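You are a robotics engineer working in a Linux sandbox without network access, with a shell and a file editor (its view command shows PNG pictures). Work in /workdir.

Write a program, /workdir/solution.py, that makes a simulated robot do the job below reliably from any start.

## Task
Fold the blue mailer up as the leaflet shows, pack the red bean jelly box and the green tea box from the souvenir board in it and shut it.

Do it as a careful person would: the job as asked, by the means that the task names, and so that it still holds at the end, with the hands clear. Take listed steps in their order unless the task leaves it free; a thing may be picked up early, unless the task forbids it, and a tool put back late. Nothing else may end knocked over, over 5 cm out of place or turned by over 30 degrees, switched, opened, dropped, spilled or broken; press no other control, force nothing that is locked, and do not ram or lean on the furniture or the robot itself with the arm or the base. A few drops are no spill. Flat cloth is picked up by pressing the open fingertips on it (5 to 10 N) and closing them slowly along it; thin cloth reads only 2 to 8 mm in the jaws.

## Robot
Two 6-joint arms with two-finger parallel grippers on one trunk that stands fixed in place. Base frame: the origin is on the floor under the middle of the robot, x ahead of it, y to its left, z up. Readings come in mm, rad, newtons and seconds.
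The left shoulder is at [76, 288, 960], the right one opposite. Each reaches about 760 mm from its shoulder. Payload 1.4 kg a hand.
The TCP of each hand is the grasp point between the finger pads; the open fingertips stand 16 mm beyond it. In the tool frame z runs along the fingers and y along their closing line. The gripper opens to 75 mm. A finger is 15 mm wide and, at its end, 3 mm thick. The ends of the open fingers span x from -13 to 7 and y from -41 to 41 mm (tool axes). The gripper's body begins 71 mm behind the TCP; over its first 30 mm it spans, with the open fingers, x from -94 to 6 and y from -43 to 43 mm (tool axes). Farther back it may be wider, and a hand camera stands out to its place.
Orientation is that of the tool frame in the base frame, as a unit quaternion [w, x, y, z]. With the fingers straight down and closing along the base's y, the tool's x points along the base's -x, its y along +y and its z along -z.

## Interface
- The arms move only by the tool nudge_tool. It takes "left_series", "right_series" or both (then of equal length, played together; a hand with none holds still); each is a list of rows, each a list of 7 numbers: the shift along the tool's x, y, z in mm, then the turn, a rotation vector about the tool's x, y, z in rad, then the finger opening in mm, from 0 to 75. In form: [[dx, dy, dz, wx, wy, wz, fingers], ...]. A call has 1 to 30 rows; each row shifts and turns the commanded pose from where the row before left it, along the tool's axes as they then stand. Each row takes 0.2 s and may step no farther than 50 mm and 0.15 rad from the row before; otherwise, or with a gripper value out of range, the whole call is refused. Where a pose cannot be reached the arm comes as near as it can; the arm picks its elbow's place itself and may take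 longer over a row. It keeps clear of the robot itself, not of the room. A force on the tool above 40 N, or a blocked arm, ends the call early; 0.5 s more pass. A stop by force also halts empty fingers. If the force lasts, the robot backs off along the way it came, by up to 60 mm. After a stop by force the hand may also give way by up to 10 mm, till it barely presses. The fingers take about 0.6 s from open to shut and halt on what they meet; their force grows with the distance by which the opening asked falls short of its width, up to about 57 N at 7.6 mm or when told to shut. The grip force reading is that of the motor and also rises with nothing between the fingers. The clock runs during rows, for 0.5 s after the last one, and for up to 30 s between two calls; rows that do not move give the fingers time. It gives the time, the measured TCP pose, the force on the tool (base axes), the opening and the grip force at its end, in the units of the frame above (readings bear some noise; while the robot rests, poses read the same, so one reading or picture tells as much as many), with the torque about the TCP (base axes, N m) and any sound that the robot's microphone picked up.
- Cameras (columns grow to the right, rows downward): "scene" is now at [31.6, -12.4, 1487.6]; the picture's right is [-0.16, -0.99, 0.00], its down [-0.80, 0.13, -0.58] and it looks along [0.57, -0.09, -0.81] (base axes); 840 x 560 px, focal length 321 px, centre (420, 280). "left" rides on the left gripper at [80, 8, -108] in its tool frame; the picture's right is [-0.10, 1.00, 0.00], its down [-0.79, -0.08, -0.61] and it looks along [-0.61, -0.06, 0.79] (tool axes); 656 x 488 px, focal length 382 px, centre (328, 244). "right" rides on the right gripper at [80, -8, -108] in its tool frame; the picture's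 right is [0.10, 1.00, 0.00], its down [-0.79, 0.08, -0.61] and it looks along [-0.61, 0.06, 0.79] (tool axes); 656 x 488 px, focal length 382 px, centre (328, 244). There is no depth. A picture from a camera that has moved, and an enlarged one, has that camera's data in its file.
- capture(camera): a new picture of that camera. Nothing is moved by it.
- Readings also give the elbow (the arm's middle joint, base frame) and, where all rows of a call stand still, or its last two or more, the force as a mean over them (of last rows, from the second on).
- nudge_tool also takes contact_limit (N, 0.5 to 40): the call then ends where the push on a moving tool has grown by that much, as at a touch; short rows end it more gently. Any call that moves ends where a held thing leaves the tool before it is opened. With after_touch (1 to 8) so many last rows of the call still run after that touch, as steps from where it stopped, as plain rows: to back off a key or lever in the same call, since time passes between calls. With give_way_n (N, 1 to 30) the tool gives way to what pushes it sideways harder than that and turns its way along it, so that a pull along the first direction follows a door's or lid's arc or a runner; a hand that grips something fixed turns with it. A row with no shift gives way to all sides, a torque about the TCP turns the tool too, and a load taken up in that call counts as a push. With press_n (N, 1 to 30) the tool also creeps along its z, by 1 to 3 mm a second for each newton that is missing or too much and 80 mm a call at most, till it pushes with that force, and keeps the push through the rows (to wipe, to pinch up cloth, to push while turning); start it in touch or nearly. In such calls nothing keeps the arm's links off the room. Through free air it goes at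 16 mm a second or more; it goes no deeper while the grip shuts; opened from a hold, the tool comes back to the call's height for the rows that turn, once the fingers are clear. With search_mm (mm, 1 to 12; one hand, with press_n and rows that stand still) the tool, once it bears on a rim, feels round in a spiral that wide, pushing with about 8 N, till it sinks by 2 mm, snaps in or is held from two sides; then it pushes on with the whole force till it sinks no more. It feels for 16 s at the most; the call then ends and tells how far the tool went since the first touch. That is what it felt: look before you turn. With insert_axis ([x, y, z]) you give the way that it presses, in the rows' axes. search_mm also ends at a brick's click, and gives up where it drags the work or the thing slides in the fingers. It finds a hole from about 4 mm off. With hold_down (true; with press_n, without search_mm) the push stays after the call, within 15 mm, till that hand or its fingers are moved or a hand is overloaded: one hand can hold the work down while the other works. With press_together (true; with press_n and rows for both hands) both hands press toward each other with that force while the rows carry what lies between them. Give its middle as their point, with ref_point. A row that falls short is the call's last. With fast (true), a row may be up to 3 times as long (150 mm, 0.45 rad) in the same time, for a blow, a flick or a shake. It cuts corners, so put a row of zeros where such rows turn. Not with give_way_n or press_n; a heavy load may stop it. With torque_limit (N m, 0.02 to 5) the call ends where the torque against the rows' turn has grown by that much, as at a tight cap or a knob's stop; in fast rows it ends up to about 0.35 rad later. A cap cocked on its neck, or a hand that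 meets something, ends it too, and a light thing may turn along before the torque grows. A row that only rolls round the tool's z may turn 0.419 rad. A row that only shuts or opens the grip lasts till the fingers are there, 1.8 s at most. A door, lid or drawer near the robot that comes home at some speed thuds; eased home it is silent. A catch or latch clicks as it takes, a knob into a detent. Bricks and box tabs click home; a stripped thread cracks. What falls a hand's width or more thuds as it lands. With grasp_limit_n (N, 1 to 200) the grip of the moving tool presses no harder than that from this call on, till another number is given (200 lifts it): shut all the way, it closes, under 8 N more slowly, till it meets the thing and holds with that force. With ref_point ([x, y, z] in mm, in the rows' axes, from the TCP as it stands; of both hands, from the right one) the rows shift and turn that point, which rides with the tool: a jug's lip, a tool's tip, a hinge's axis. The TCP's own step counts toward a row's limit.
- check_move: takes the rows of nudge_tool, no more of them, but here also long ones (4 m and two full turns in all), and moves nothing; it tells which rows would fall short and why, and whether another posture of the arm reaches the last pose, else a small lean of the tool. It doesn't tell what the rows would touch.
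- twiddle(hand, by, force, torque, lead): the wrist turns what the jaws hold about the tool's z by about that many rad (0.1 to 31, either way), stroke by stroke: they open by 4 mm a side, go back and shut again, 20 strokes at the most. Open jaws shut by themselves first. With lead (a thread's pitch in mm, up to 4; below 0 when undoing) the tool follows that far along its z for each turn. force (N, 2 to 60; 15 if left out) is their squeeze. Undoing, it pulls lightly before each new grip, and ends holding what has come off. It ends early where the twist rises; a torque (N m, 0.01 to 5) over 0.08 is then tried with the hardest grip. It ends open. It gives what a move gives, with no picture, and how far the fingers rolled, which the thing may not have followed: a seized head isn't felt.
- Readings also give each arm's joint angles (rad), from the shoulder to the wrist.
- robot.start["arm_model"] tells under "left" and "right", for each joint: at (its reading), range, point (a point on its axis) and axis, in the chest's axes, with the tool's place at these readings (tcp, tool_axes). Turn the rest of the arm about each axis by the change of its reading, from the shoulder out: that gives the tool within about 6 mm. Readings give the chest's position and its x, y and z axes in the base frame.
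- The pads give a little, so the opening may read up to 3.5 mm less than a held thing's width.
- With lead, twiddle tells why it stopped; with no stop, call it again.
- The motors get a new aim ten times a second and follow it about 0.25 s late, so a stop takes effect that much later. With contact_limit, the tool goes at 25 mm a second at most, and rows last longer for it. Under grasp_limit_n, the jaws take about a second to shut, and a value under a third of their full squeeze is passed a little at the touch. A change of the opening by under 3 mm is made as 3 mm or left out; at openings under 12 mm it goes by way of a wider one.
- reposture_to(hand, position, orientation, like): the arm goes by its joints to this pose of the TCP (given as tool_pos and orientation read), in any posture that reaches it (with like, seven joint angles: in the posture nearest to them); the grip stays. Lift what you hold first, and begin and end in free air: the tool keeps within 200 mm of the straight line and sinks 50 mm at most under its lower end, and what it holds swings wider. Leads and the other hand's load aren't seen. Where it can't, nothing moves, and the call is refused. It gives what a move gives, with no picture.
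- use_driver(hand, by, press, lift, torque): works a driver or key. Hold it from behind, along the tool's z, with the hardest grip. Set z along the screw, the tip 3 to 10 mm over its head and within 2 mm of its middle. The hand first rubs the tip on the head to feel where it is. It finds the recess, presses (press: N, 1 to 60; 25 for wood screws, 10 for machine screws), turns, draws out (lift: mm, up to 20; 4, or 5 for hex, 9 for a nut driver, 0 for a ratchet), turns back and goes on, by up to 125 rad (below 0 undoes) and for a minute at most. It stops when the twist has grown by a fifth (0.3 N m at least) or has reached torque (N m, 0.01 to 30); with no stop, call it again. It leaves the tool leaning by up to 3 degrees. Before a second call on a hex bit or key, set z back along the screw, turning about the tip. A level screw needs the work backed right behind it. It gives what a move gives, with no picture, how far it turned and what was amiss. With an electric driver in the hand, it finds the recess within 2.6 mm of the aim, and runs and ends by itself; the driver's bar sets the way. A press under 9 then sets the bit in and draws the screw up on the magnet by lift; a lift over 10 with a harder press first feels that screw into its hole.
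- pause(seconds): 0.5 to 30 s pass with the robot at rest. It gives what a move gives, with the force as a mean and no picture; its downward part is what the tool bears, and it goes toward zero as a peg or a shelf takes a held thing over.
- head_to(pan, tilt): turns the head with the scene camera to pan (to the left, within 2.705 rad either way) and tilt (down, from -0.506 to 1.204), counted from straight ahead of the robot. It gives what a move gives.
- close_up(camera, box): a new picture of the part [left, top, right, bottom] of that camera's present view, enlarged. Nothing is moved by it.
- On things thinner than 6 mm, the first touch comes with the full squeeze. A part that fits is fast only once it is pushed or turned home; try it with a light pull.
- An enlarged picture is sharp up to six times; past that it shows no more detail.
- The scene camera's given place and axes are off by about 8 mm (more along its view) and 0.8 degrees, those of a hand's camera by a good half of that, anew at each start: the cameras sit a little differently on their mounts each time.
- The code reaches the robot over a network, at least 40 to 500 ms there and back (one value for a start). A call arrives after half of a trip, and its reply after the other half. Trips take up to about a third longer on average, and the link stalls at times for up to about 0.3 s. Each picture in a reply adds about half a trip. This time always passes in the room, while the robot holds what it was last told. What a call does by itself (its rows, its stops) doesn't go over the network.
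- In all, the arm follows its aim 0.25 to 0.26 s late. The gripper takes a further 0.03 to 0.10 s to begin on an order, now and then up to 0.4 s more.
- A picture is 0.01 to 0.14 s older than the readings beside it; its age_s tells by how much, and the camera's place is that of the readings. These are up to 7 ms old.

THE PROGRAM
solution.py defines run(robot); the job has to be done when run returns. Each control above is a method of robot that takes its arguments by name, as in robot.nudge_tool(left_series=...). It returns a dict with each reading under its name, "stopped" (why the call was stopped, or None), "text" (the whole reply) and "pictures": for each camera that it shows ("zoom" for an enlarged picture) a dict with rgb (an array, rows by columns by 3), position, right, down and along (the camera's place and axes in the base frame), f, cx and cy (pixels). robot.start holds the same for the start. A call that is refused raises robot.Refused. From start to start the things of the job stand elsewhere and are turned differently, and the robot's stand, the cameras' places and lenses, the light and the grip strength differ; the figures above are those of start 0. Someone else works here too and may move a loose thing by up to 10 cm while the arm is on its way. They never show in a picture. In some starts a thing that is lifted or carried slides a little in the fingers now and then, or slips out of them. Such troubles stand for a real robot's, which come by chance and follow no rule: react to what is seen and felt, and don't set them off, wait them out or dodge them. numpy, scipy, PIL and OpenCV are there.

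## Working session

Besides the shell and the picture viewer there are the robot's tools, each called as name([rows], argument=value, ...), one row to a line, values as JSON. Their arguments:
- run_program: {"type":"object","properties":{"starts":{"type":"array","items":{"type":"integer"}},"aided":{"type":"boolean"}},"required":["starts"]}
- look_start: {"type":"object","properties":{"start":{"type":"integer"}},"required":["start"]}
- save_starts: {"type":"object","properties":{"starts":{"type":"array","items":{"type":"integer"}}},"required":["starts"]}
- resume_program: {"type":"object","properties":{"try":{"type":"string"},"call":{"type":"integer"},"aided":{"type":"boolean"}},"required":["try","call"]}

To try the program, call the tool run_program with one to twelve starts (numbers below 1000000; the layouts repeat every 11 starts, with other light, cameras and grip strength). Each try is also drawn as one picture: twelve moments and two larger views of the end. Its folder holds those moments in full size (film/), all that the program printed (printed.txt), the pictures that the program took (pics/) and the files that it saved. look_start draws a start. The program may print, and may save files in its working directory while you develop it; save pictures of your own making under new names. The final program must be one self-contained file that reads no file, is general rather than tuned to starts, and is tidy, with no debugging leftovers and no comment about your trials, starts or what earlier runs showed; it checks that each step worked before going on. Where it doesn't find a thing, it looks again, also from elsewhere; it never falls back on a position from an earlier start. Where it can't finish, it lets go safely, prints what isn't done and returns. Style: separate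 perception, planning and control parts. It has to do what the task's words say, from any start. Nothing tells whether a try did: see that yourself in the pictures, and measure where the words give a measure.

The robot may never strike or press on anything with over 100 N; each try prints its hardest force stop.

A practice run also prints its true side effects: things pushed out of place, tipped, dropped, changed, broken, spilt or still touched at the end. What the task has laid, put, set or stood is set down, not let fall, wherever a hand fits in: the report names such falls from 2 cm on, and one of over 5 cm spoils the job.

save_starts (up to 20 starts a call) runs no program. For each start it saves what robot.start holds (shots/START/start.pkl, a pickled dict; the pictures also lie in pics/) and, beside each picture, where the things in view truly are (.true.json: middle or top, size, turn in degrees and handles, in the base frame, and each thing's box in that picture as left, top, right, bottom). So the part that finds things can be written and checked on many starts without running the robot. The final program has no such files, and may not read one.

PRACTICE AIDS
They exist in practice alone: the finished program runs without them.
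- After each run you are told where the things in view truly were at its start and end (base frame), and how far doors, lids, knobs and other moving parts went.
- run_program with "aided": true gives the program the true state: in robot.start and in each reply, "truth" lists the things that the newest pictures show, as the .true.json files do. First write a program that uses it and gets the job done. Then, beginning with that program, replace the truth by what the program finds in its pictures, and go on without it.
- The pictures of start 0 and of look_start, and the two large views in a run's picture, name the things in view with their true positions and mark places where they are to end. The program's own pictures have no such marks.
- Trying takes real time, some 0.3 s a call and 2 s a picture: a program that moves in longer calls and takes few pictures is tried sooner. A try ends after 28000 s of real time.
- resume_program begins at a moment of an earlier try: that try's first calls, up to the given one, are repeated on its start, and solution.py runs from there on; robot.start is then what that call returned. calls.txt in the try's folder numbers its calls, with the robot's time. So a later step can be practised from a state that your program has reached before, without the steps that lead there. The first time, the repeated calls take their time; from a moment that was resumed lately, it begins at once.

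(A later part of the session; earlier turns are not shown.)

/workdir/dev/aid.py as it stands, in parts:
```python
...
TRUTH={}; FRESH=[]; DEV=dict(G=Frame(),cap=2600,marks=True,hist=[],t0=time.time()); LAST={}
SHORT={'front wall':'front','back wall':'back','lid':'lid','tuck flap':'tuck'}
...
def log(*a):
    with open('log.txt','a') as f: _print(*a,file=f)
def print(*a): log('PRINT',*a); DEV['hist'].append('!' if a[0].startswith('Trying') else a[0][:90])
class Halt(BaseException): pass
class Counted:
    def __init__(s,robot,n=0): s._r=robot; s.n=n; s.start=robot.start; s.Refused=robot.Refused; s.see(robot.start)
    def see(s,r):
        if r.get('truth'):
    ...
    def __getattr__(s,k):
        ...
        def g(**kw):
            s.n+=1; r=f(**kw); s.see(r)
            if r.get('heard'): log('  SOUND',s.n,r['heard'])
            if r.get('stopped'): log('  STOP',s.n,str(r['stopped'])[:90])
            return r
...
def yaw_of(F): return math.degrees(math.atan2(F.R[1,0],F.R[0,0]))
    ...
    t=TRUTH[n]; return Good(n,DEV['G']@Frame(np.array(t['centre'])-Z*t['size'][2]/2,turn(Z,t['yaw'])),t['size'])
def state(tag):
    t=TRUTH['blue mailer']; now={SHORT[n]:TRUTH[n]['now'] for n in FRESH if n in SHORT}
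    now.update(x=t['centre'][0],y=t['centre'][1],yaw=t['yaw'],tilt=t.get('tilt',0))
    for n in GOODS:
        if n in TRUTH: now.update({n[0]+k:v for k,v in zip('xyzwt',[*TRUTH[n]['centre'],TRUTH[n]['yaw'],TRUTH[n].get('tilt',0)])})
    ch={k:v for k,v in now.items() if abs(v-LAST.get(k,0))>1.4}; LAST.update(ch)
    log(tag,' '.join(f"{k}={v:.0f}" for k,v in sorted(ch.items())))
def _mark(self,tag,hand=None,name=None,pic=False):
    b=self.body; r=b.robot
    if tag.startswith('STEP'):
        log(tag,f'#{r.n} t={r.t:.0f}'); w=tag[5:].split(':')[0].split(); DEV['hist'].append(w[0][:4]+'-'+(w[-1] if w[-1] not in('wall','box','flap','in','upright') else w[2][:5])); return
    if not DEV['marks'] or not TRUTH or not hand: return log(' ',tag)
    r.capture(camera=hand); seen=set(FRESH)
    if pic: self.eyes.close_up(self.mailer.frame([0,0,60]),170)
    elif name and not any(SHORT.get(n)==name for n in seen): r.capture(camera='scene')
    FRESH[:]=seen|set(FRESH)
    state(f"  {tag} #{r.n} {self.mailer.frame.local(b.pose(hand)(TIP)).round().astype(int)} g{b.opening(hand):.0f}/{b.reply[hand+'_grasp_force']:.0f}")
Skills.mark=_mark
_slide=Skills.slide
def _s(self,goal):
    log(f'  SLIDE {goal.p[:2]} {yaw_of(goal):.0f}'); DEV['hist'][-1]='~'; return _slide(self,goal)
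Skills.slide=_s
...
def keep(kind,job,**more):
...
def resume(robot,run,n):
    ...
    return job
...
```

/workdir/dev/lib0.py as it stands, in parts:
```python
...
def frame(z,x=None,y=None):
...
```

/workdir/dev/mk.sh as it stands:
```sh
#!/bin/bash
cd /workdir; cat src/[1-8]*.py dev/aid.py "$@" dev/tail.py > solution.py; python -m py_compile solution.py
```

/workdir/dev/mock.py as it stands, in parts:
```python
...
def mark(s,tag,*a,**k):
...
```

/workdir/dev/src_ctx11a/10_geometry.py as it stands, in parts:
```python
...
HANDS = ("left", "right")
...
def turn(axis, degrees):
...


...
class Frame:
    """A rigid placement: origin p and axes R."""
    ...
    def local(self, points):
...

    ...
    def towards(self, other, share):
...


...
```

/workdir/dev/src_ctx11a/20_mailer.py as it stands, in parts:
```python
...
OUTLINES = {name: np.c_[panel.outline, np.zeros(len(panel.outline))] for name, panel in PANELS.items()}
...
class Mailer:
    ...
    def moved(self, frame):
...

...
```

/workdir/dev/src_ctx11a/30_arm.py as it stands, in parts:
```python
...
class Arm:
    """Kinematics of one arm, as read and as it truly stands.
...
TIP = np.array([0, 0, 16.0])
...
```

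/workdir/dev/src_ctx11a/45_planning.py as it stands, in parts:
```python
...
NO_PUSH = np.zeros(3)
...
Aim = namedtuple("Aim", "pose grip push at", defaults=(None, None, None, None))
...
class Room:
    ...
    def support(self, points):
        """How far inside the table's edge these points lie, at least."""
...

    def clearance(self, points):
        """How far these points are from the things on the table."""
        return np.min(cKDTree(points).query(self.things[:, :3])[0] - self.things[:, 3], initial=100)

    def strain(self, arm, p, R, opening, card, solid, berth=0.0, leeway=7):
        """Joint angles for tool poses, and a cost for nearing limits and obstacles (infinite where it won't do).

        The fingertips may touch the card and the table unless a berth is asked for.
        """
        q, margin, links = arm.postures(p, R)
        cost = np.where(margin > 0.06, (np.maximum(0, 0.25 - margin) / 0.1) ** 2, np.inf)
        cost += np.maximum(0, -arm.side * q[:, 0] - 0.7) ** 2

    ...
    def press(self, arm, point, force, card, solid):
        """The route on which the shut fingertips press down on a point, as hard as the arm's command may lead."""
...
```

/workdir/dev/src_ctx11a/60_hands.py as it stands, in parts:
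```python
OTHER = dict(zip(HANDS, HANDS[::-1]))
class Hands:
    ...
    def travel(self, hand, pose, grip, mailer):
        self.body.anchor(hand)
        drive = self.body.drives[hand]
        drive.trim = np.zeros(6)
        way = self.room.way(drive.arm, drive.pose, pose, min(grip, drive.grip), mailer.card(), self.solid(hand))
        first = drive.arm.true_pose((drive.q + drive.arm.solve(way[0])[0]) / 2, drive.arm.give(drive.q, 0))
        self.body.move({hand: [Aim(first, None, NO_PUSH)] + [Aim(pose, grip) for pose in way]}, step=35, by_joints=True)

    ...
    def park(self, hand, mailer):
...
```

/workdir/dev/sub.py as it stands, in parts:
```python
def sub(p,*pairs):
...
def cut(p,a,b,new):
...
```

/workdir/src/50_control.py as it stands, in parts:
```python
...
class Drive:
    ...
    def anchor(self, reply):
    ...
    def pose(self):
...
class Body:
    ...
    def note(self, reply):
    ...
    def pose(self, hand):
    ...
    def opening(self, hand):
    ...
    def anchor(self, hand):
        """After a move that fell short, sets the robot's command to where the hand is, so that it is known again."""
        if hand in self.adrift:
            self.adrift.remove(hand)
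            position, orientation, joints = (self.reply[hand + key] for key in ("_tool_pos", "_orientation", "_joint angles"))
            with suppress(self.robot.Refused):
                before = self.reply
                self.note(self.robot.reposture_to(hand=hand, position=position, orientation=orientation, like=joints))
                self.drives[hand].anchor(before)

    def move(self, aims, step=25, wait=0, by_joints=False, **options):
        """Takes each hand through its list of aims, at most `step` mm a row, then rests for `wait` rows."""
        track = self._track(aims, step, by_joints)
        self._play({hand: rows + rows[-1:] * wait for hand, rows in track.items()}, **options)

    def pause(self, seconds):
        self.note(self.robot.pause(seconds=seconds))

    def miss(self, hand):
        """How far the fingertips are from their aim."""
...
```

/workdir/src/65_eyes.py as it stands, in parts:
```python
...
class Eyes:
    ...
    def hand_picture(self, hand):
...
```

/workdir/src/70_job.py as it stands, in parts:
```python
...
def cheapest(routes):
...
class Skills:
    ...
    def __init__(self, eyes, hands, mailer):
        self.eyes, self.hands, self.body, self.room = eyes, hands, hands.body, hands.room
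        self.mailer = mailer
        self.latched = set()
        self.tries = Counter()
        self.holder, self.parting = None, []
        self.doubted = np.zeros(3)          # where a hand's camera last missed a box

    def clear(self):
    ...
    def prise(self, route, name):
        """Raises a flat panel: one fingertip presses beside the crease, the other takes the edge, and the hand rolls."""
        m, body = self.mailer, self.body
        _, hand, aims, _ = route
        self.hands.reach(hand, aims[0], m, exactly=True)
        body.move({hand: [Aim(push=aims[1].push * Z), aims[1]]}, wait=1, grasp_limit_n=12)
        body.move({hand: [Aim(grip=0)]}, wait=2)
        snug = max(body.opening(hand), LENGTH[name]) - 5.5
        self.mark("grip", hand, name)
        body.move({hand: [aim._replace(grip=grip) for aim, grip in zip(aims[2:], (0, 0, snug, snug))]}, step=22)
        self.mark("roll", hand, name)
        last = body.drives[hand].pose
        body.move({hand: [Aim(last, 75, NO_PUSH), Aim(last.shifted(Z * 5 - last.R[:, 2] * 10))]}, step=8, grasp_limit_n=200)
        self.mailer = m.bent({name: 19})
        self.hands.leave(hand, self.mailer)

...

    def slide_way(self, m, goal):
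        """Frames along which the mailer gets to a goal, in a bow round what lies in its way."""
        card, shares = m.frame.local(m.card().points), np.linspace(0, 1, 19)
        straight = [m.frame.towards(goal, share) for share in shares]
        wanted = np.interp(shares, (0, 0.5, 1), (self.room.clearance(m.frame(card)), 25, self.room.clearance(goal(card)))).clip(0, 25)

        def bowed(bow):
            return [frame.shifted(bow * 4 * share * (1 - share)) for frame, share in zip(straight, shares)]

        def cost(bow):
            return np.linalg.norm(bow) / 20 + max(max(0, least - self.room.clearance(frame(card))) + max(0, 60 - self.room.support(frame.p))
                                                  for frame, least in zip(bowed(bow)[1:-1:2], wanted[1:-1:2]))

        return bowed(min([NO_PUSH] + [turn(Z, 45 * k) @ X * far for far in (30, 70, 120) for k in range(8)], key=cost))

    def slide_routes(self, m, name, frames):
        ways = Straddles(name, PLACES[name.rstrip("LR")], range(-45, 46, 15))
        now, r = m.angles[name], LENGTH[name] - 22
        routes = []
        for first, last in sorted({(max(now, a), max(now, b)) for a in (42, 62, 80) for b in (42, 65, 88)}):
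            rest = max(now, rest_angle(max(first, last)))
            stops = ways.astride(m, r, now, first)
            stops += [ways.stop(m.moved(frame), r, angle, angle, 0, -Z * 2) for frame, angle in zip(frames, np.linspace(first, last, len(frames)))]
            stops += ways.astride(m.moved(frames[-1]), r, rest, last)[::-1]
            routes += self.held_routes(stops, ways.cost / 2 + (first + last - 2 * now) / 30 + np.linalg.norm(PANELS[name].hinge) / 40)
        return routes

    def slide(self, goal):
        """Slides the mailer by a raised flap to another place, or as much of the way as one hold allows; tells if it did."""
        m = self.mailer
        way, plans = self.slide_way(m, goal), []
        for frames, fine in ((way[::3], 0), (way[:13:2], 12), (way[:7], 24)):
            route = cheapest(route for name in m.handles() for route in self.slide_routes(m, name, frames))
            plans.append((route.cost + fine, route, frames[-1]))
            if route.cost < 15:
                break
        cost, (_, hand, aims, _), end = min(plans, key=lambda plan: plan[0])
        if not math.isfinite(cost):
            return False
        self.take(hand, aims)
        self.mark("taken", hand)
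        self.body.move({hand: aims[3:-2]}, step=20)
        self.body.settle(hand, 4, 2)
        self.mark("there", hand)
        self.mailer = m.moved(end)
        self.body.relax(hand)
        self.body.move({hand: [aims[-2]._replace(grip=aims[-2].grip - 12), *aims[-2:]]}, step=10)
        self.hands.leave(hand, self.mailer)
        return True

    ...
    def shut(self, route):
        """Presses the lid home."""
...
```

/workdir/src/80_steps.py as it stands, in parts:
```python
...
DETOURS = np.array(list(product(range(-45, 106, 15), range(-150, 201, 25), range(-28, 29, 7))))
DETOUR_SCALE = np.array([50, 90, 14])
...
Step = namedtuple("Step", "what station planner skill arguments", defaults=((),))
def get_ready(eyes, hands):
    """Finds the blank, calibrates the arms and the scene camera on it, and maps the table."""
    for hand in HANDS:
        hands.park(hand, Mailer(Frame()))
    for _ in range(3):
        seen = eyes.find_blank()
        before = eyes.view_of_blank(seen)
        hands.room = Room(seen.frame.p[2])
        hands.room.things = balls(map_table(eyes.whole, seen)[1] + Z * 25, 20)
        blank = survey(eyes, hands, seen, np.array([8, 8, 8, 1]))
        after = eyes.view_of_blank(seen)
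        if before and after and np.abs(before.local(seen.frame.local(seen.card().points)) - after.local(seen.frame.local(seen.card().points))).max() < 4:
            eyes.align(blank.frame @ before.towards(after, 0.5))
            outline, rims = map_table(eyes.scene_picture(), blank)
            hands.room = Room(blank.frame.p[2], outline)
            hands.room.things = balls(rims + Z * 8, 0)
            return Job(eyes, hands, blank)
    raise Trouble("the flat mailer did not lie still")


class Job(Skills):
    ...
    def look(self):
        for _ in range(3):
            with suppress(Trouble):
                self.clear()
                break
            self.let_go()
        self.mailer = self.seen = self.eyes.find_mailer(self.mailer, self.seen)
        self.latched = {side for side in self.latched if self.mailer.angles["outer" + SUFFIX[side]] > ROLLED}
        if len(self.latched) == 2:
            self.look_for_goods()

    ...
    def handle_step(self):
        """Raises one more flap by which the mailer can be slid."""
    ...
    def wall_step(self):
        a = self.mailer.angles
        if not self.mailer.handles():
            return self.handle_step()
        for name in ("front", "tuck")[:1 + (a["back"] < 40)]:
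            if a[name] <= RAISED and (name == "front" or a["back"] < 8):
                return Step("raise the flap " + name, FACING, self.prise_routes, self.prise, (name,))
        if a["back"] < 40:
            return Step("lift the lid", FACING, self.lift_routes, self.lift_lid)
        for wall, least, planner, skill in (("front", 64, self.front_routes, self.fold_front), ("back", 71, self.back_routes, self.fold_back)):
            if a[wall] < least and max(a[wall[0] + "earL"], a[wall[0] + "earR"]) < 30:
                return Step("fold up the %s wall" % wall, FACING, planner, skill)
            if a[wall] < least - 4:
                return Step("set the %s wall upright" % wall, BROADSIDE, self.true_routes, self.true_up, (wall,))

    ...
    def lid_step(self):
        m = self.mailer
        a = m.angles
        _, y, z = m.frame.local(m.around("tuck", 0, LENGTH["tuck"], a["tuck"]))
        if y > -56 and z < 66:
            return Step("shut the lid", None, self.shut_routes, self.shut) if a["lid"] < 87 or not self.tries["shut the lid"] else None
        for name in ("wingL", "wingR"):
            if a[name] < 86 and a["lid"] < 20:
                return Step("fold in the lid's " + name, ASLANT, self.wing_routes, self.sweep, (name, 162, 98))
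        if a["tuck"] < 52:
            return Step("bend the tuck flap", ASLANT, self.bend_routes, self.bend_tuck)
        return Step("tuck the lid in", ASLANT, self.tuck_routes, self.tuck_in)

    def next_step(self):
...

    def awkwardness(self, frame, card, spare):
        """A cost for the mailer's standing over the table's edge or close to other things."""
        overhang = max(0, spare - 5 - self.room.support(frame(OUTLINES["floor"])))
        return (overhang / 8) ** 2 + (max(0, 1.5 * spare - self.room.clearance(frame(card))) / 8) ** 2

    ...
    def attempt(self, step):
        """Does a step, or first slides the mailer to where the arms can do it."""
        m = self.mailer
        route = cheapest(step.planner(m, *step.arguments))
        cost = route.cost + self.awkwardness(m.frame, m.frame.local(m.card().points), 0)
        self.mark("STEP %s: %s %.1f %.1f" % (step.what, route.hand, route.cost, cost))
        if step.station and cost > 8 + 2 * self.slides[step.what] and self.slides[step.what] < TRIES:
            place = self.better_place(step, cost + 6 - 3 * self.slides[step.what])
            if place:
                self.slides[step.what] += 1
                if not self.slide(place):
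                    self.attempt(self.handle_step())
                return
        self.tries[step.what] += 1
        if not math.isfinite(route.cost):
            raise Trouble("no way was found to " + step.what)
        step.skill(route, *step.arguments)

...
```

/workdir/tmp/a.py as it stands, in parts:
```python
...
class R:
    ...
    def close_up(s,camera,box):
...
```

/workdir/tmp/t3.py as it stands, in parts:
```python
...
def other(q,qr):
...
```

View /workdir/tmp/m.png

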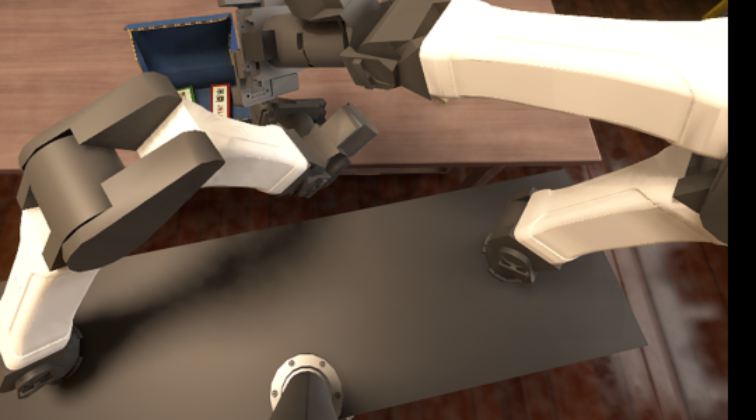

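```bash
cd /workdir && grep -E "STEP|SLIDE|SAW" runs/083_start31/log.txt | cut -c1-110 | sed 's/STEP //; s/ t=.*//' | awk '/SAW/{printf " => %s\n",$0; next}{printf "%s",$0}' | cut -c1-190; echo; grep -n -A22 "STEP roll the side wall R" runs/083_start31/log.txt | sed -n 1,44p | cut -c1-170
```

```text
 => SAW #56 0.88 bearR=3 x=378 y=293 yaw=-90 
raise the flap front: left 0.0 0.0 #56 => SAW #73 0.89 front=8 
raise the flap front: left 0.0 0.0 #73 => SAW #86 0.88 bearR=-0 front=18 x=381 
raise the flap tuck: left inf inf #86  SLIDE [405. 280.] -28 => SAW #103 0.08 back=96 bearL=-30 bearR=-12 fearL=65 fearR=93 front=0 outerL=63 outerR=54 tuck=5 wingL=-21 wingR
 => SAW #104 0.89 back=0 bearL=0 bearR=-0 fearL=-1 fearR=1 front=16 outerL=0 outerR=0 tuck=0 wingL=0 wingR=1 y=293
raise the flap tuck: left inf inf #104  SLIDE [405. 280.] -28 => SAW #121 0.08 back=89 bearL=-25 fearL=78 fearR=-5 front=5 outerL=72 outerR=50 tuck=15 wingL=-26 wingR=16 x=391
 => SAW #122 0.85 back=0 bearL=0 fearL=-1 fearR=1 front=17 outerL=0 outerR=0 tuck=0 wingL=0 wingR=1 x=416 y=294 ya
raise the flap tuck: left inf inf #122  SLIDE [405. 280.] -28 => SAW #140 0.78 front=31 x=418 y=310 yaw=-27 
raise the flap tuck: left 1.3 1.3 #140 => SAW #153 0.79 tuck=20 
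lift the lid: left 14.9 14.9 #153  SLIDE [420. 255.] -7 => SAW #169 0.00 back=4 bearL=10 fearL=4 fearR=-2 front=40 innerL=-8 outerL=19 topL=-8 tuck=17 wingL=14 wingR=-2 
 => SAW #170 0.81 back=0 bearL=-0 fearL=0 front=28 innerL=0 outerL=0 topL=0 tuck=20 wingL=0 x=424 y=324 
lift the lid: left 13.3 13.3 #170  SLIDE [390. 280.] -21 => SAW #186 0.89 front=34 x=390 y=285 
lift the lid: left 6.0 6.0 #186 => SAW #219 0.93 back=74 tuck=4 y=292 yaw=-20 
fold up the front wall: left 14.3 14.3 #219  SLIDE [405. 280.] -14 => SAW #236 0.89 back=71 tuck=1 x=403 y=284 yaw=-13 
fold up the front wall: left 3.8 3.8 #236 => SAW #273 0.92 back=68 front=81 innerL=5 topL=4 tuck=4 x=407 y=309 yaw=-7 
fold up the back wall: left inf inf #273  SLIDE [435. 255.] -28 => SAW #288 0.97 bearL=3 innerL=-0 topL=-0 x=438 y=260 yaw=-28 
fold up the back wall: left 5.7 5.7 #288 => SAW #314 0.95 back=88 bearL=-9 bearR=-10 front=77 lid=4 
fold in the ear bearL: left inf inf #314  SLIDE [395. 200.] -110 => SAW #330 0.64 back=74 bearL=-13 wingL=-4 wingR=0 x=398 y=200 yaw=-109 
fold in the ear bearL: left inf inf #330  SLIDE [365. 275.] -89 => SAW #346 0.68 tuck=1 x=366 y=274 yaw=-90 
fold in the ear bearL: left 7.0 7.0 #346 => SAW #386 0.69 bearL=89 y=279 
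fold in the ear bearR: right 3.5 3.5 #386 => SAW #439 0.68 back=65 bearR=68 wingR=61 
set the back wall upright: right -0.2 -0.2 #439 => SAW #464 0.67 back=88 x=369 
fold in the ear bearR: right 2.7 2.7 #464 => SAW #494 0.70 back=76 bearR=86 
fold in the ear fearL: left 0.2 0.2 #494 => SAW #534 0.78 fearL=91 front=71 
fold in the ear fearR: right 0.7 0.7 #534 => SAW #580 0.84 fearR=95 
raise the side wall L: left 5.7 5.7 #580 => SAW #615 0.78 front=80 outerL=50 
set the back wall upright: right 0.8 0.8 #615 => SAW #640 0.76 back=88 
roll the side wall L: left 15.9 15.9 #640  SLIDE [395. 200.] -110 => SAW #659 0.86 back=81 x=391 y=201 yaw=-110 
set the back wall upright: right 4.8 4.8 #659 => SAW #682 0.87 back=86 lid=7 wingL=-1 
roll the side wall L: left 6.4 6.4 #682 => SAW #728 0.82 back=89 front=88 innerL=96 lid=4 outerL=90 topL=83 wingL=-4 wingR=58 y=209 
bend back the lid's wingR: right 2.3 2.3 #728 => SAW #767 0.84 wingR=-9 
raise the side wall R: left inf inf #767  SLIDE [380. 250.] -103 => SAW #785 0.87 x=382 y=250 yaw=-103 
raise the side wall R: right 3.2 3.2 #785 => SAW #819 0.87 fearR=92 outerR=36 y=255 
roll the side wall R: left inf inf #819  SLIDE [380. 200.] -89 => SAW #835 0.88 x=379 y=201 yaw=-89 
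roll the side wall R: right 2.0 2.0 #835 => SAW #871 0.82 innerR=16 outerR=53 topR=17 y=205 ERR innerR+16
roll the side wall R: right 2.0 2.0 #871 => SAW #910 0.83 innerR=30 outerR=49 topR=32 ERR innerR+28
roll the side wall R: right 2.0 2.0 #910 => SAW #944 0.84 outerR=43 ERR innerR+30
roll the side wall R: right 2.0 2.0 #944 => SAW #976 0.82 innerR=34 outerR=49 topR=35 ERR innerR+32
roll the side wall R: right 2.0 2.0 #976 => SAW #1009 0.81  ERR innerR+32

211:STEP roll the side wall R: left inf inf #819 t=1500
212-  SLIDE [380. 200.] -89
213-  taken #826 [ 31 -57  44] g3/56 y=251
214-  there #829 [ 98 -39  45] g3/56 front=89 x=379 y=197 yaw=-89
215-SAW #835 0.88 x=379 y=201 yaw=-89 
216:STEP roll the side wall R: right 2.0 2.0 #835 t=1530
217-  drift [377.6 200.9 751.4]
218-  r #848 [206 -20  64] g0/38 innerL=98 outerR=40
219-  r #851 [136 -22 119] g20/0 innerR=3 outerR=78 topR=4
220-  r #854 [ 99 -21 116] g45/0 bearR=90 innerR=12 outerR=90 topR=13
221-  r #856 [ 82 -20  99] g62/0 innerR=14 topL=82 topR=37
222-  r #858 [ 69 -19  73] g72/0 topR=62
223-PRINT Trying to roll the side wall R: the right hand is held up
224-SAW #871 0.82 innerR=16 outerR=53 topR=17 y=205 ERR innerR+16
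225:STEP roll the side wall R: right 2.0 2.0 #871 t=1577
226-  drift [376.7 205.6 751.4]
227-  r #886 [156 -17 111] g0/42 bearR=86 innerL=96 innerR=-0 outerR=50 topR=36 y=200
228-  r #888 [ 97 -19 118] g45/0 innerR=2 outerR=65 topR=39
229-  r #892 [ 80 -19 100] g62/0 bearR=88 innerR=3 outerR=70 topR=44
230-  r #896 [ 69 -17  77] g71/0 innerR=8 outerR=74 topR=81
231-PRINT Trying to roll the side wall R: the right hand is held up
232-SAW #910 0.83 innerR=30 outerR=49 topR=32 ERR innerR+28
233:STEP roll the side wall R: right 2.0 2.0 #910 t=1628
234-  drift [375.6 202.6 751.4]
235-  r #924 [151 -19  86] g71/0 bearR=86 innerL=90 innerR=2 outerR=51 topL=91 topR=56
236-  r #926 [118 -19  99] g71/0 
237-  r #929 [ 81 -19  99] g71/0 outerR=59 topR=60
238-  r #931 [ 69 -19  75] g71/0 innerR=6 topR=96
239-PRINT Trying to roll the side wall R: the right hand is held up
240-SAW #944 0.84 outerR=43 ERR innerR+30
241:STEP roll the side wall R: right 2.0 2.0 #944 t=1676
242-  drift [376.4 203.  751.4]
243-  r #955 [157 -21  74] g75/0 innerL=88 innerR=2 outerR=45 topR=60
244-  r #958 [120 -21  91] g75/0 outerR=63 topR=65
245-  r #960 [ 82 -20  91] g75/0 outerR=60 topR=61
246-  r #962 [ 71 -20  73] g72/0 innerR=5 outerR=59 topR=98
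247-PRINT Trying to roll the side wall R: the right hand is held up
248-SAW #976 0.82 innerR=34 outerR=49 topR=35 ERR innerR+32
249:STEP roll the side wall R: right 2.0 2.0 #976 t=1724
250-  drift [377.9 204.8 751.4]
251-  r #989 [146 -20  81] g75/0 innerR=2 outerR=51 topR=62
252-  r #991 [114 -19  91] g75/0 
253-  r #994 [ 80 -19  89] g75/0 outerR=62 topR=64
254-  r #996 [ 73 -19  73] g72/1 innerR=5 outerR=60 topR=96
```

```bash
cd /workdir && grep -A6 "STEP raise the side wall R: right" runs/083_start31/log.txt | cut -c1-170; for s in 22 25; do grep -B8 -A1 "PRINT Trying to roll" runs/083_start$s/log.txt | cut -c1-150; done; for s in 23 27; do grep -A14 "STEP roll the side wall R" runs/083_start$s/log.txt | cut -c1-150; done; sed -n 10,30p runs/083_start31/log.txt | cut -c1-150
```

```text
STEP raise the side wall R: right 3.2 3.2 #785 t=1440
  drift [382.2 251.  751.4]
  lifted #802 [241 -32  12] g0/38 lid=3 x=386
  under #807 [203 -36  35] g0/37 innerR=8 outerR=17 topR=9 x=383 y=253
  up #809 [ 77 -40 137] g0/37 innerR=0 outerR=36 topR=0
SAW #819 0.87 fearR=92 outerR=36 y=255 
STEP roll the side wall R: left inf inf #819 t=1500
  r #552 [100   5 116] g45/0 innerR=9 outerR=90 topR=11
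  r #555 [82  5 98] g62/0 innerR=14 topR=39
  r #557 [71  6 73] g72/0 topR=68
  r #561 [73  6 45] g69/0 innerR=12 topR=99
  r #565 [70  6 34] g61/1 innerR=23
  r #569 [78  4 21] g49/1 innerR=47
  r #571 [79  4 18] g35/0 fearR=90 innerR=56
  STOP 572 stopped in row 2 (left hand): the force on the tool passed its limit at 40 N (the readings
PRINT Trying to roll the side wall R: a move ended early: stopped in row 2 (left hand): the force on the tool passed its limit at 40 N (the readings a
  STOP 573 stopped (right hand): the held thing left the tool; the commanded pose is now the measured
  r #465 [-67  -7  75] g72/1 topL=66
  r #467 [-71  -7  47] g69/0 innerL=18 outerL=86 topL=93
  r #470 [-73  -8  31] g61/0 innerL=30 outerL=88 topL=98
  r #472 [-75  -8  22] g49/0 innerL=44
  r #476 [-80 -11  13] g35/0 innerL=59
  sq #478 [-91  -9  12] g8/55 innerL=108 outerL=90 topL=72 x=420
  SOUND 479 click, click
  STOP 479 stopped in row 8 (left hand): the force on the tool passed its limit at 40 N (the readings
PRINT Trying to roll the side wall L: a move ended early: stopped in row 8 (left hand): the force on the tool passed its limit at 40 N (the readings a
SAW #491 0.85 front=88 innerL=96 outerL=90 topL=83 x=434 
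STEP roll the side wall R: right 1.0 1.0 #521 t=1035
  drift [410.4 117.3 748.8]
  r #531 [183   7  94] g0/36 bearR=86 innerR=1 outerR=50 topR=1
  r #533 [133   5 121] g20/0 outerR=76
  r #535 [ 97   4 118] g45/0 bearR=90 innerR=11 outerR=90 topR=12
  r #537 [ 79   5 102] g62/0 innerR=14 topR=37
  r #541 [69  6 75] g72/1 topR=65
  r #545 [74  6 47] g69/0 innerR=30 outerR=83 topR=84
  r #548 [70  7 33] g61/2 fearR=89 innerR=49 topR=74
  r #552 [78  0 16] g48/1 innerR=68 outerR=88 topR=78
  r #555 [82  2 17] g36/0 innerR=74 topR=81
  sq #557 [91  8 12] g9/45 innerL=97 innerR=103 outerR=90 topR=77 x=416 y=115 yaw=-88
  SOUND 558 click, click
  top #559 [93  8  7] g9/9 innerR=100 topR=80
SAW #567 0.78 bearR=90 innerR=96 outerR=90 topR=83 wingL=-2 wingR=0 x=415 
STEP roll the side wall R: right 1.2 1.2 #528 t=1046
  drift [406.3 118.6 743.6]
  r #538 [185   5  92] g0/36 innerL=96 innerR=1 outerR=49 topL=83 topR=1
  r #540 [134   3 118] g20/0 outerR=75
  r #542 [ 98   4 117] g45/0 bearR=90 innerR=10 outerR=90 topR=12
  r #544 [82  3 99] g62/0 innerR=14 topR=38
  r #546 [72  4 73] g72/0 topR=68
  r #550 [72  3 47] g69/0 innerR=10 topR=99
  r #554 [70  4 32] g61/1 innerR=26
  r #558 [79  4 22] g49/0 innerR=48
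  r #560 [81  4 17] g35/0 innerR=58
  sq #562 [88  8 17] g8/52 innerL=94 innerR=104 topL=86 topR=76 x=412 y=123 yaw=-86
  SOUND 563 click, click
  top #564 [89  5  2] g10/4 front=89 innerR=99 topR=81
SAW #572 0.75 fearR=90 innerR=96 outerR=90 topR=83 wingL=-1 wingR=-1 
STEP raise the flap front: left 0.0 0.0 #73 t=128
  grip #79 [ 61 -88  -3] g68/8 
  roll #81 [ 60 -75  20] g60/0 front=16 x=383
SAW #86 0.88 bearR=-0 front=18 x=381 
STEP raise the flap tuck: left inf inf #86 t=162
  SLIDE [405. 280.] -28
  taken #94 [ 62 -66  42] g0/43 front=14 x=400
  there #97 [122  33  29] g0/43 
SAW #103 0.08 back=96 bearL=-30 bearR=-12 fearL=65 fearR=93 front=0 outerL=63 outerR=54 tuck=5 wingL=-21 wingR=8 x=398 y=259 yaw=-13 ERR x+35 yaw+76 f
SAW #104 0.89 back=0 bearL=0 bearR=-0 fearL=-1 fearR=1 front=16 outerL=0 outerR=0 tuck=0 wingL=0 wingR=1 y=293 yaw=-89 
STEP raise the flap tuck: left inf inf #104 t=197
  SLIDE [405. 280.] -28
  taken #112 [ 62 -66  42] g0/43 x=418 yaw=-88
  there #115 [122  16  29] g0/43 
SAW #121 0.08 back=89 bearL=-25 fearL=78 fearR=-5 front=5 outerL=72 outerR=50 tuck=15 wingL=-26 wingR=16 x=391 y=253 yaw=-24 ERR x+40 y-27 yaw+63 fron
SAW #122 0.85 back=0 bearL=0 fearL=-1 fearR=1 front=17 outerL=0 outerR=0 tuck=0 wingL=0 wingR=1 x=416 y=294 yaw=-88 
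STEP raise the flap tuck: left inf inf #122 t=231
  SLIDE [405. 280.] -28
  taken #130 [ 21 -72  48] g3/56 front=58 gw=45 gx=519 gy=17 rw=45 rx=589 ry=-51 x=430 y=293
  there #134 [ 88 -29  48] g3/56 front=61 x=409 y=288 yaw=-29
SAW #140 0.78 front=31 x=418 y=310 yaw=-27 
```

```bash
cd /workdir && grep -H -E "^  (taken|pinch).* g0/" runs/08[0-3]_*/log.txt | cut -c6-110; echo; grep -A3 "STEP raise the flap" runs/083_start26/log.txt | cut -c1-170 | head -14; echo; grep -E "STEP|SLIDE|SAW" runs/083_start29/log.txt | cut -c1-100 | sed 's/STEP //; s/ t=.*//' | awk '/SAW/{printf " => %s\n",$0; next}{printf "%s",$0}' | cut -c1-190 | head -18; tail -14 runs/083_start22/log.txt | cut -c1-150; for s in 23 24 27 28 30 32; do tail -3 runs/083_start$s/log.txt | head -2 | cut -c1-100| tr '\n' ' '; echo; done
```

```text
083_start25/log.txt:  taken #865 [-31 -72  19] g0/42 front=91 gw=-177 gx=450 rw=171 rx=435 x=437 yaw=-96
083_start25/log.txt:  taken #886 [-32 -72  19] g0/42 gw=-175 gx=464 rw=173 rx=451 x=453 yaw=-94
083_start25/log.txt:  taken #907 [-31 -73  19] g0/42 gw=-177 gx=471 gy=127 rw=171 rx=456 ry=61 x=461 yaw=
083_start25/log.txt:  taken #928 [ 28 -71  19] g0/42 gx=479 rx=464 x=470 y=92
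083_start25/log.txt:  taken #949 [ 15 -74   6] g0/42 gx=482 rx=474 x=480
083_start28/log.txt:  taken #96 [-54 -62  40] g0/35 front=15 x=458 y=249 yaw=47
083_start30/log.txt:  taken #137 [-33 247  41] g0/38 front=18 tuck=20 x=489 y=121
083_start31/log.txt:  taken #94 [ 62 -66  42] g0/43 front=14 x=400
083_start31/log.txt:  taken #112 [ 62 -66  42] g0/43 x=418 yaw=-88
083_start31/log.txt:  taken #159 [ 60 -94  21] g0/43 front=24 x=425 y=326 yaw=-25

STEP raise the flap front: right 2.0 2.0 #60 t=92
  STOP 68 stopped in row 8 (right hand): the force on the tool passed its limit at 44 N (the reading
PRINT Trying to raise the flap front: a move ended early: stopped in row 8 (right hand): the force on the tool passed its limit at 44 N (the readings are from after the s
SAW #80 0.86 fearR=6 
STEP raise the flap front: right 2.1 2.1 #80 t=124
  STOP 88 stopped in row 8 (right hand): the force on the tool passed its limit at 47 N (the reading
PRINT Trying to raise the flap front: a move ended early: stopped in row 8 (right hand): the force on the tool passed its limit at 47 N (the readings are from after the s
SAW #100 0.86  
STEP raise the flap front: right 5.4 5.4 #100 t=153
  STOP 108 stopped in row 9 (right hand): the force on the tool passed its limit at 45 N (the reading
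PRINT Trying to raise the flap front: a move ended early: stopped in row 9 (right hand): the force on the tool passed its limit at 45 N (the readings are from after the s
SAW #120 0.86 fearR=1 x=465 
STEP raise the flap front: right 6.7 6.7 #120 t=184
  STOP 128 stopped in row 7 (right hand): the force on the tool passed its limit at 44 N (the reading

 => SAW #61 0.82 x=485 y=370 yaw=-76 
raise the flap fearL: left 0.0 0.0 #61 => SAW #76 0.84 fearL=21 y=364 
raise the flap front: left inf inf #76  SLIDE [435. 180.] -28 => SAW #94 0.88 fearL=37 front=3 wingL=3 x=447 y=174 yaw=-27 
raise the flap front: left 0.0 0.0 #94 => SAW #111 0.88 front=21 wingL=-0 
raise the flap tuck: left 1.3 1.3 #111 => SAW #128 0.90 tuck=18 wingL=3 
lift the lid: left 5.5 5.5 #128 => SAW #159 0.96 back=71 tuck=8 
set the front wall upright: right 7.3 7.3 #159 => SAW #186 0.96 back=68 front=34 x=453 y=192 yaw=-16 
set the front wall upright: right -0.3 -0.3 #186 => SAW #215 0.96 front=42 y=204 yaw=-9 
set the front wall upright: right -0.3 -0.3 #215 => SAW #241 0.95 front=49 x=456 y=212 yaw=-4 
set the front wall upright: right -0.3 -0.3 #241 => SAW #269 0.93 front=55 y=218 yaw=-1 
set the front wall upright: right -0.3 -0.3 #269 => SAW #288 0.95  
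SAW #886 0.00 lid=89 tuck=60 x=456 y=131 yaw=-50 ERR x-5 y+15 yaw+11 lid+18 tuck-43
STEP shut the lid: left 0.0 0.0 #886 t=1598
  home #895 [ -2 -29  63] g0/44 lid=92 tuck=88 y=115
SAW #901 0.63 tuck=91 x=446 y=120 yaw=-61 
STEP shut the lid: left 0.0 0.0 #901 t=1636
  home #906 [ -5 -37  63] g0/44 
SAW #912 0.63  
STEP shut the lid: left 0.0 0.0 #912 t=1664
  home #921 [ -5 -35  62] g0/43 
SAW #927 0.70  
STEP shut the lid: left 0.0 0.0 #927 t=1696
  home #936 [ -4 -36  63] g0/44 
SAW #942 0.63  
PRINT The mailer is folded up, packed and shut.
  home #862 [ -2 -33  62] g0/41 lid=91 ry=150 tuck=88 SAW #868 0.71 lid=90 tuck=88  
  home #888 [ -2 -29  64] g0/38 lid=91 tuck=88 SAW #894 0.61 lid=88 tuck=90  
  home #825 [ -2 -31  62] g0/39 lid=91 ry=160 tuck=88 SAW #831 0.73 lid=89 tuck=90  
  home #913 [ -3 -30  63] g0/37 lid=91 tuck=88 SAW #919 0.67 lid=87 tuck=91  
  home #956 [ -2 -31  62] g0/34 lid=91 tuck=88 SAW #962 0.68 lid=88 tuck=90 y=124  
  home #933 [ -2 -28  63] g0/40 lid=91 tuck=88 SAW #939 0.71 lid=88 tuck=90  
```

```bash
cd /workdir && cp -r src dev/src_ctx12a && grep -B4 -A4 "not where it was seen" runs/083_start30/log.txt | cut -c1-150; cat dev/sub.py; cat > /tmp/e.py <<'E'
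exec(open('/workdir/dev/sub.py').read())
sub('src/50_control.py',
('''        """After a move that fell short, sets the robot's command to where the hand is, so that it is known again."""
        if hand in self.adrift:
            self.adrift.remove(hand)
            position, orientation, joints = (self.reply[hand + key] for key in ("_tool_pos", "_orientation", "_joint angles"))
            with suppress(self.robot.Refused):
                before = self.reply
                self.note(self.robot.reposture_to(hand=hand, position=position, orientation=orientation, like=joints))
                self.drives[hand].anchor(before)
''','''        """After a move that fell short, sets the robot's command to where the hand is, so that it is known again."""
        if hand in self.adrift:
            position, orientation, joints = (self.reply[hand + key] for key in ("_tool_pos", "_orientation", "_joint angles"))
            self.drives[hand].anchor(self.reply)
            with suppress(self.robot.Refused):
                self.note(self.robot.reposture_to(hand=hand, position=position, orientation=orientation, like=joints))
                self.adrift.remove(hand)

    def check_command(self, hand):
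        """In free air, the joints trail their command by no more than their friction."""
        if np.any(np.abs(self.drives[hand].command - self.joints(hand)) > Arm.FRICTION + 0.012):
            self.adrift.add(hand)
        self.anchor(hand)
'''),
('''    def pause(self, seconds):''','''    def press(self, hand, push, most=33):
        """Builds up a push as far as the force reading allows; returns the share of it that is on."""
        for share in (0.6, 0.74, 0.87, 1):
            self.move({hand: [Aim(push=push * share)]})
            if np.linalg.norm(self.reply[hand + "_force"]) * (1 + 0.13 / share) > most:
                break
        return share

    def pause(self, seconds):'''))
sub('src/60_hands.py',('''        self.body.anchor(hand)
        drive = self.body.drives[hand]
        drive.trim''','''        self.body.check_command(hand)
        drive = self.body.drives[hand]
        drive.trim'''))
sub('src/70_job.py',
('''        for hand in HANDS:
            self.hands.park(hand, self.mailer)

    def let_go(self):
        """Frees both hands from their work: first the one that does not hold the mailer down."""
        body = self.body
        for hand in sorted(HANDS, key=lambda hand: hand == self.holder):''','''        """Parks both arms; one may have to make way for the other."""
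        waiting = [OTHER[self.holder], self.holder]
        for _ in range(4):
            for hand in list(waiting):
                with suppress(Trouble):
                    self.hands.park(hand, self.mailer)
                    waiting.remove(hand)
            if not waiting:
                return
            self.let_go(waiting)

    def let_go(self, hands=HANDS):
        """Frees the hands from their work: first the one that does not hold the mailer down."""
        body = self.body
        for hand in sorted(hands, key=lambda hand: hand == self.holder):'''),
('self.holder, self.parting = None, []','self.holder, self.parting = "right", []'),
('''        body.move({hand: [Aim(push=aims[1].push * Z), aims[1]]}, wait=1, grasp_limit_n=12)
''','''        share = body.press(hand, aims[1].push * Z, 36 - 3 * self.jams["raise the flap " + name])
        aims = [aim._replace(push=aim.push * share) for aim in aims]
        body.move({hand: [aims[1]]}, wait=1, grasp_limit_n=12)
'''),
('self.tries = Counter()','self.tries, self.jams = Counter(), Counter()'),
('ways.cost / 2 + (first + last - 2 * now) / 30 + np.linalg','ways.cost / 2 + (first - now) ** 2 / 300 + (last - now) / 30 + np.linalg'),
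('''    def slide(self, goal):
        """Slides the mailer by a raised flap to another place, or as much of the way as one hold allows; tells if it did."""
        m = self.mailer
        way, plans = self.slide_way(m, goal), []
''','''    def slide(self, way):
        """Slides the mailer by a raised flap along a way, or as much of it as one hold allows; tells if it did."""
        m, plans = self.mailer, []
'''))
cut('src/70_job.py','    def slide_way(self, m, goal):','    def slide_routes(','')
cut('src/45_planning.py','    def clearance(self, points):','    def strain(','''    def clearances(self, mailer, frames):
        """How far the mailer's low parts are from the things on the table when it stands at each of these frames."""
        card = mailer.frame.local(mailer.card().points)
        gaps = cKDTree(card[card[:, 2] < 45, :2]).query([frame.local(self.things[:, :3])[:, :2] for frame in frames], distance_upper_bound=100)[0]
        return np.min(gaps - self.things[:, 3], axis=1, initial=100)

    def slide_way(self, mailer, goal):
        """Frames along which the mailer gets to a goal, round what lies in its way, and a cost for the detour."""
        start, shares = mailer.frame, np.linspace(0, 1, 19)
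        first, last = self.clearances(mailer, [start, goal])
        wanted = np.interp(shares, (0, 0.3, 0.7, 1), np.minimum([first, 25, 25, last], 25))
        bows = [NO_PUSH] + [turn(Z, 45 * k) @ X * far for far in (30, 70, 120) for k in range(8)]
        detours = [(np.linalg.norm(bow) / 25 + 1.5 * abs(lead), bow, lead) for bow in bows for lead in (0, 0.5, -0.5, 1, -1)]
        best = math.inf, None
        for cost, bow, lead in sorted(detours, key=lambda detour: detour[0]):       # lead: how far the turn is ahead of the shift
            if cost >= best[0]:
                break
            turned, shifted = (np.clip(shares * (1 + abs(lead)) - max(0, late), 0, 1) for late in (-lead, lead))
            way = [Frame(start.p + (goal.p - start.p) * b + bow * 4 * share * (1 - share), start.towards(goal, a).R)
                   for share, a, b in zip(shares, turned, shifted)]
            short = max(0, np.max(wanted - self.clearances(mailer, way)), 45 - self.support([frame.p for frame in way[3:]]))
            if short < 10 and cost + short / 2 < best[0]:
                best = cost + short / 2, way
        return best

''')
sub('src/80_steps.py',
('''        for _ in range(3):
            with suppress(Trouble):
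                self.clear()
                break
            self.let_go()
''','''        self.clear()
'''),
('a[wall[0] + "earR"]) < 30','a[wall[0] + "earR"]) < 55'),
('''            return Step("shut the lid", None, self.shut_routes, self.shut) if a["lid"] < 87 or not self.tries["shut the lid"] else None''',
'''            shut = Step("shut the lid", None, self.shut_routes, self.shut)
            return shut if a["lid"] < np.interp(self.tries[shut.what], (0, 1, 2), (180, 87, 82)) else None'''),
('''                self.let_go()
            self.look()''','''                self.jams[step.what] += "force" in str(trouble)
                self.let_go()
            self.look()'''))
cut('src/80_steps.py','    def awkwardness(','        self.tries[step.what] += 1','''    def awkwardness(self, frames, spare):
        """Costs for the mailer's standing over the table's edge or close to other things."""
        overhang = np.array([max(0, spare - 5 - self.room.support(frame(OUTLINES["floor"]))) for frame in frames])
        gaps = self.room.clearances(self.mailer, frames)
        return np.where(gaps < spare / 2, np.inf, (overhang / 8) ** 2 + (np.maximum(0, 1.5 * spare - gaps) / 7) ** 2)

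    def better_way(self, step, cost):
        """The way to a place near the step's station at which it costs clearly less, or None."""
        frames = [Frame([x, y, self.room.table], turn(Z, yaw)) for x, y, yaw in step.station + DETOURS]
        detours = DETOURS / DETOUR_SCALE
        costs = (detours ** 2).sum(1) + self.awkwardness(frames, 22)
        best, best_way, planned = cost - 2, None, 0
        while costs.min() + 4 < min(best, 40) and planned < (12 if best_way else 30):
            k = np.argmin(costs)
            detour, way = self.room.slide_way(self.mailer, frames[k])
            if way:
                total = costs[k] + detour + cheapest(step.planner(self.mailer.moved(frames[k]), *step.arguments)).cost
                best, best_way = min((best, best_way), (total, way), key=lambda plan: plan[0])
            planned += 1 if way else 0.3
            costs[np.linalg.norm(detours - detours[k], axis=1) < 0.55] = np.inf
        return best_way

    def attempt(self, step):
        """Does a step, or first slides the mailer to where the arms can do it."""
        route = cheapest(step.planner(self.mailer, *step.arguments))
        cost = route.cost + self.awkwardness([self.mailer.frame], 0)[0]
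        self.mark("STEP %s: %s %.1f %.1f" % (step.what, route.hand, route.cost, cost))
        if step.station and cost > 8 + 2 * self.slides[step.what] and self.slides[step.what] < TRIES:
            way = self.better_way(step, cost + 6 - 3 * self.slides[step.what])
            if way:
                self.slides[step.what] += 1
                if not self.slide(way):
                    self.attempt(self.handle_step())
                return
''')
sub('dev/aid.py',
('''def _s(self,goal):
    log(f'  SLIDE {goal.p[:2]} {yaw_of(goal):.0f}'); DEV['hist'][-1]='~'; return _slide(self,goal)''','''def _s(self,way):
    log(f'  SLIDE {way[-1].p[:2]} {yaw_of(way[-1]):.0f} via {way[9].p[:2].round()} {yaw_of(way[9]):.0f}'); DEV['hist'][-1]='~'; return _slide(self,way)'''),
('''            s.n+=1; r=f(**kw); s.see(r)
''','''            try: r=f(**kw)
            except s.Refused as e: log('  REFUSED',s.n,k,str(e)[:200]); raise
            s.n+=1; s.see(r)
            for key in r:
                if 'out of reach' in key: log('  SHORT',s.n,key,str(r[key])[:160])
'''),
('''def print(*a): log('PRINT',*a); DEV['hist'].append('!' if a[0].startswith('Trying') else a[0][:90])''','''def print(*a):
    log('PRINT',*a); DEV['hist'].append('!' if a[0].startswith('Trying') else a[0][:90]); job=DEV.get('job')
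    if job and a[0].startswith('Trying') and 'no way' not in a[0]:
        for h in HANDS: job.mark(f'FAIL {h} miss {job.body.miss(h)@job.mailer.frame.R}',h); job.eyes.hand_picture(h); keep('fail'+h,job)
        job.eyes.close_up(job.mailer.frame([0,0,60]),170); keep('fail',job)'''),
('''    if not DEV['marks'] or not TRUTH or not hand: return log(' ',tag)
''','''    if not hand: return log(' ',tag)
    tag=f"  {tag} #{r.n} {self.mailer.frame.local(b.pose(hand)(TIP)).round().astype(int)} g{b.opening(hand):.0f}/{b.reply[hand+'_grasp_force']:.0f} F{np.linalg.norm(b.reply[hand+'_force']):.0f},{np.linalg.norm(b.reply[OTHER[hand]+'_force']):.0f}"
    if not DEV['marks'] or not TRUTH: return log(tag)
'''),
('''    state(f"  {tag} #{r.n} {self.mailer.frame.local(b.pose(hand)(TIP)).round().astype(int)} g{b.opening(hand):.0f}/{b.reply[hand+'_grasp_force']:.0f}")''','    state(tag)'))
E
python /tmp/e.py; cat > dev/e43.py <<'E'
TRIES=5
def run(robot):
    job=resume(robot,'083_start31',835); job.jams=Counter(); DEV['cap']=0
    step=job.next_step()
    try: job.attempt(step)
    except Trouble as t: print('Trying',t)
E
dev/mk.sh dev/e43.py; sed -n 834,836p runs/083_start31/calls.txt
```

```text
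GOOD red (array([ 447.2, -146.9]), 83, array([89., 35., 21.])) err [ 1.   0.  -0.5]
GOOD gre (array([ 544.8, -160.2]), 83, array([68.5, 37.3, 20. ])) err [ 1.7 -0.1  0. ]
STEP pack the red bean jelly box: left 3.5 3.5 #658 t=1288
  above #661 [382   9  63] g75/0 
PRINT Trying to pack the red bean jelly box: the box is not where it was seen
SAW #673 0.80  
GOOD red (array([ 447.2, -146.9]), 83, array([89., 35., 21.])) err [ 1.   0.  -0.5]
GOOD gre (array([ 544.8, -160.2]), 83, array([68.5, 37.3, 20. ])) err [ 1.7 -0.1  0. ]
STEP pack the red bean jelly box: left 3.5 3.5 #681 t=1323
def sub(p,*pairs):
    s=open(p).read()
    for a,b in pairs:
        assert s.count(a)==1,(a,s.count(a))
        s=s.replace(a,b)
    open(p,'w').write(s)
def cut(p,a,b,new):
    s=open(p).read(); i=s.index(a); j=s.index(b,i) if b else len(s); open(p,'w').write(s[:i]+new+s[j:])
834 1529.8 s capture
835 1530.0 s close_up
836 1535.6 s nudge_tool
```

resume_program(try="083_start31", call=835, aided=true)

```text
start 31: the program ran to its end; ended at 1562 s after 33 calls; force stops 0; side effects: parcel right side is still touched; parcel right roll is still touched; parcel right inner is still touched; parcel left roll is still touched; picture: runs/084_start31/film.png
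truly, at the start (base frame, mm): blue mailer middle [380.0, 290.0, 748.0], turned -90.0 degrees; red bean jelly box middle [583.0, -46.0, 763.0], turned 47.0 degrees; blue mailer inside top [384.0, 290.0, 749.0], turned -90.0 degrees; green tea box middle [511.0, 20.0, 763.0], turned 47.0 degrees; blue mailer front wall middle [291.0, 290.0, 748.0], turned to 0.0 degrees (shut 90.0, open 0.0); blue mailer left front ear middle [293.0, 405.0, 748.0], turned to -0.0 degrees (shut 90.0, open 0.0); blue mailer left outer wall middle [380.0, 416.0, 748.0], turned to -0.0 degrees (shut 90.0, open 0.0); blue mailer back wall middle [469.0, 289.0, 748.0], turned to -0.0 degrees (shut 90.0, open 0.0); blue mailer right front ear middle [292.0, 175.0, 748.0], turned to -0.0 degrees (shut 90.0, open 0.0); blue mailer left wall top middle [381.0, 452.0, 748.0], turned to 0.0 degrees (shut 90.0, open 0.0); blue mailer right outer wall middle [379.0, 164.0, 748.0], turned to -0.0 degrees (shut 90.0, open 0.0); blue mailer left back ear middle [468.0, 404.0, 748.0], turned to 0.0 degrees (shut 90.0, open 0.0); blue mailer left inner wall middle [381.0, 487.0, 748.0], turned to 0.0 degrees (shut 90.0, open 0.0); blue mailer right back ear middle [467.0, 174.0, 748.0], turned to 0.0 degrees (shut 90.0, open 0.0); blue mailer right wall top middle [379.0, 128.0, 748.0], turned to 0.0 degrees (shut 90.0, open 0.0); blue mailer lid middle [556.0, 289.0, 748.0], turned to -0.0 degrees (shut 90.0, open 0.0)
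truly, at the end (base frame, mm): blue mailer middle [379.0, 197.0, 748.0], turned -89.0 degrees; red bean jelly box middle [589.0, -51.0, 763.0], turned 45.0 degrees; blue mailer inside top [383.0, 197.0, 749.0], turned -89.0 degrees; green tea box middle [519.0, 17.0, 763.0], turned 45.0 degrees; blue mailer left wall top middle [378.0, 287.0, 813.0], turned to 83.8 degrees (shut 90.0, open 0.0); blue mailer right inner wall middle [379.0, 142.0, 821.0], turned to 12.2 degrees (shut 90.0, open 0.0); blue mailer right wall top middle [380.0, 108.0, 814.0], turned to 67.7 degrees (shut 90.0, open 0.0); blue mailer left front ear middle [346.0, 287.0, 779.0], turned to 90.0 degrees (shut 90.0, open 0.0); blue mailer left inner wall middle [378.0, 283.0, 782.0], turned to 95.5 degrees (shut 90.0, open 0.0); blue mailer left outer wall middle [377.0, 290.0, 781.0], turned to 90.4 degrees (shut 90.0, open 0.0); blue mailer right front ear middle [348.0, 108.0, 779.0], turned to 93.4 degrees (shut 90.0, open 0.0); blue mailer right outer wall middle [380.0, 104.0, 781.0], turned to 90.4 degrees (shut 90.0, open 0.0); blue mailer front wall middle [322.0, 197.0, 780.0], turned to 89.3 degrees (shut 90.0, open 0.0); blue mailer left lid wing middle [435.0, 304.0, 868.0], turned to 0.3 degrees (shut 90.0, open 0.0); blue mailer right lid wing middle [440.0, 92.0, 868.0], turned to -6.9 degrees (shut 90.0, open 0.0); blue mailer lid middle [436.0, 198.0, 868.0], turned to 2.8 degrees (shut 90.0, open 0.0)
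truly, parts that move: blue mailer front wall turns from 90 (shut) to 0 (open) degrees: 0 at the start, 0 to 140.2 on the way, 89.3 at the end; blue mailer left front ear turns from 90 (shut) to 0 (open) degrees: -0 at the start, -7.7 to 156 on the way, 90 at the end; blue mailer left outer wall turns from 90 (shut) to 0 (open) degrees: -0 at the start, -0.1 to 90.4 on the way, 90.4 at the end; blue mailer back wall turns from 90 (shut) to 0 (open) degrees: -0 at the start, -0.2 to 146.4 on the way, 88.2 at the end; blue mailer right front ear turns from 90 (shut) to 0 (open) degrees: -0 at the start, -7.7 to 161.2 on the way, 93.4 at the end; blue mailer left wall top turns from 90 (shut) to 0 (open) degrees: 0 at the start, -0.1 to 98 on the way, 83.8 at the end; blue mailer right outer wall turns from 90 (shut) to 0 (open) degrees: -0 at the start, -0 to 90.4 on the way, 90.4 at the end; blue mailer left back ear turns from 90 (shut) to 0 (open) degrees: 0 at the start, -9.9 to 148.5 on the way, 90 at the end
DONE roll-R ! cpu 3 wall 2140
```

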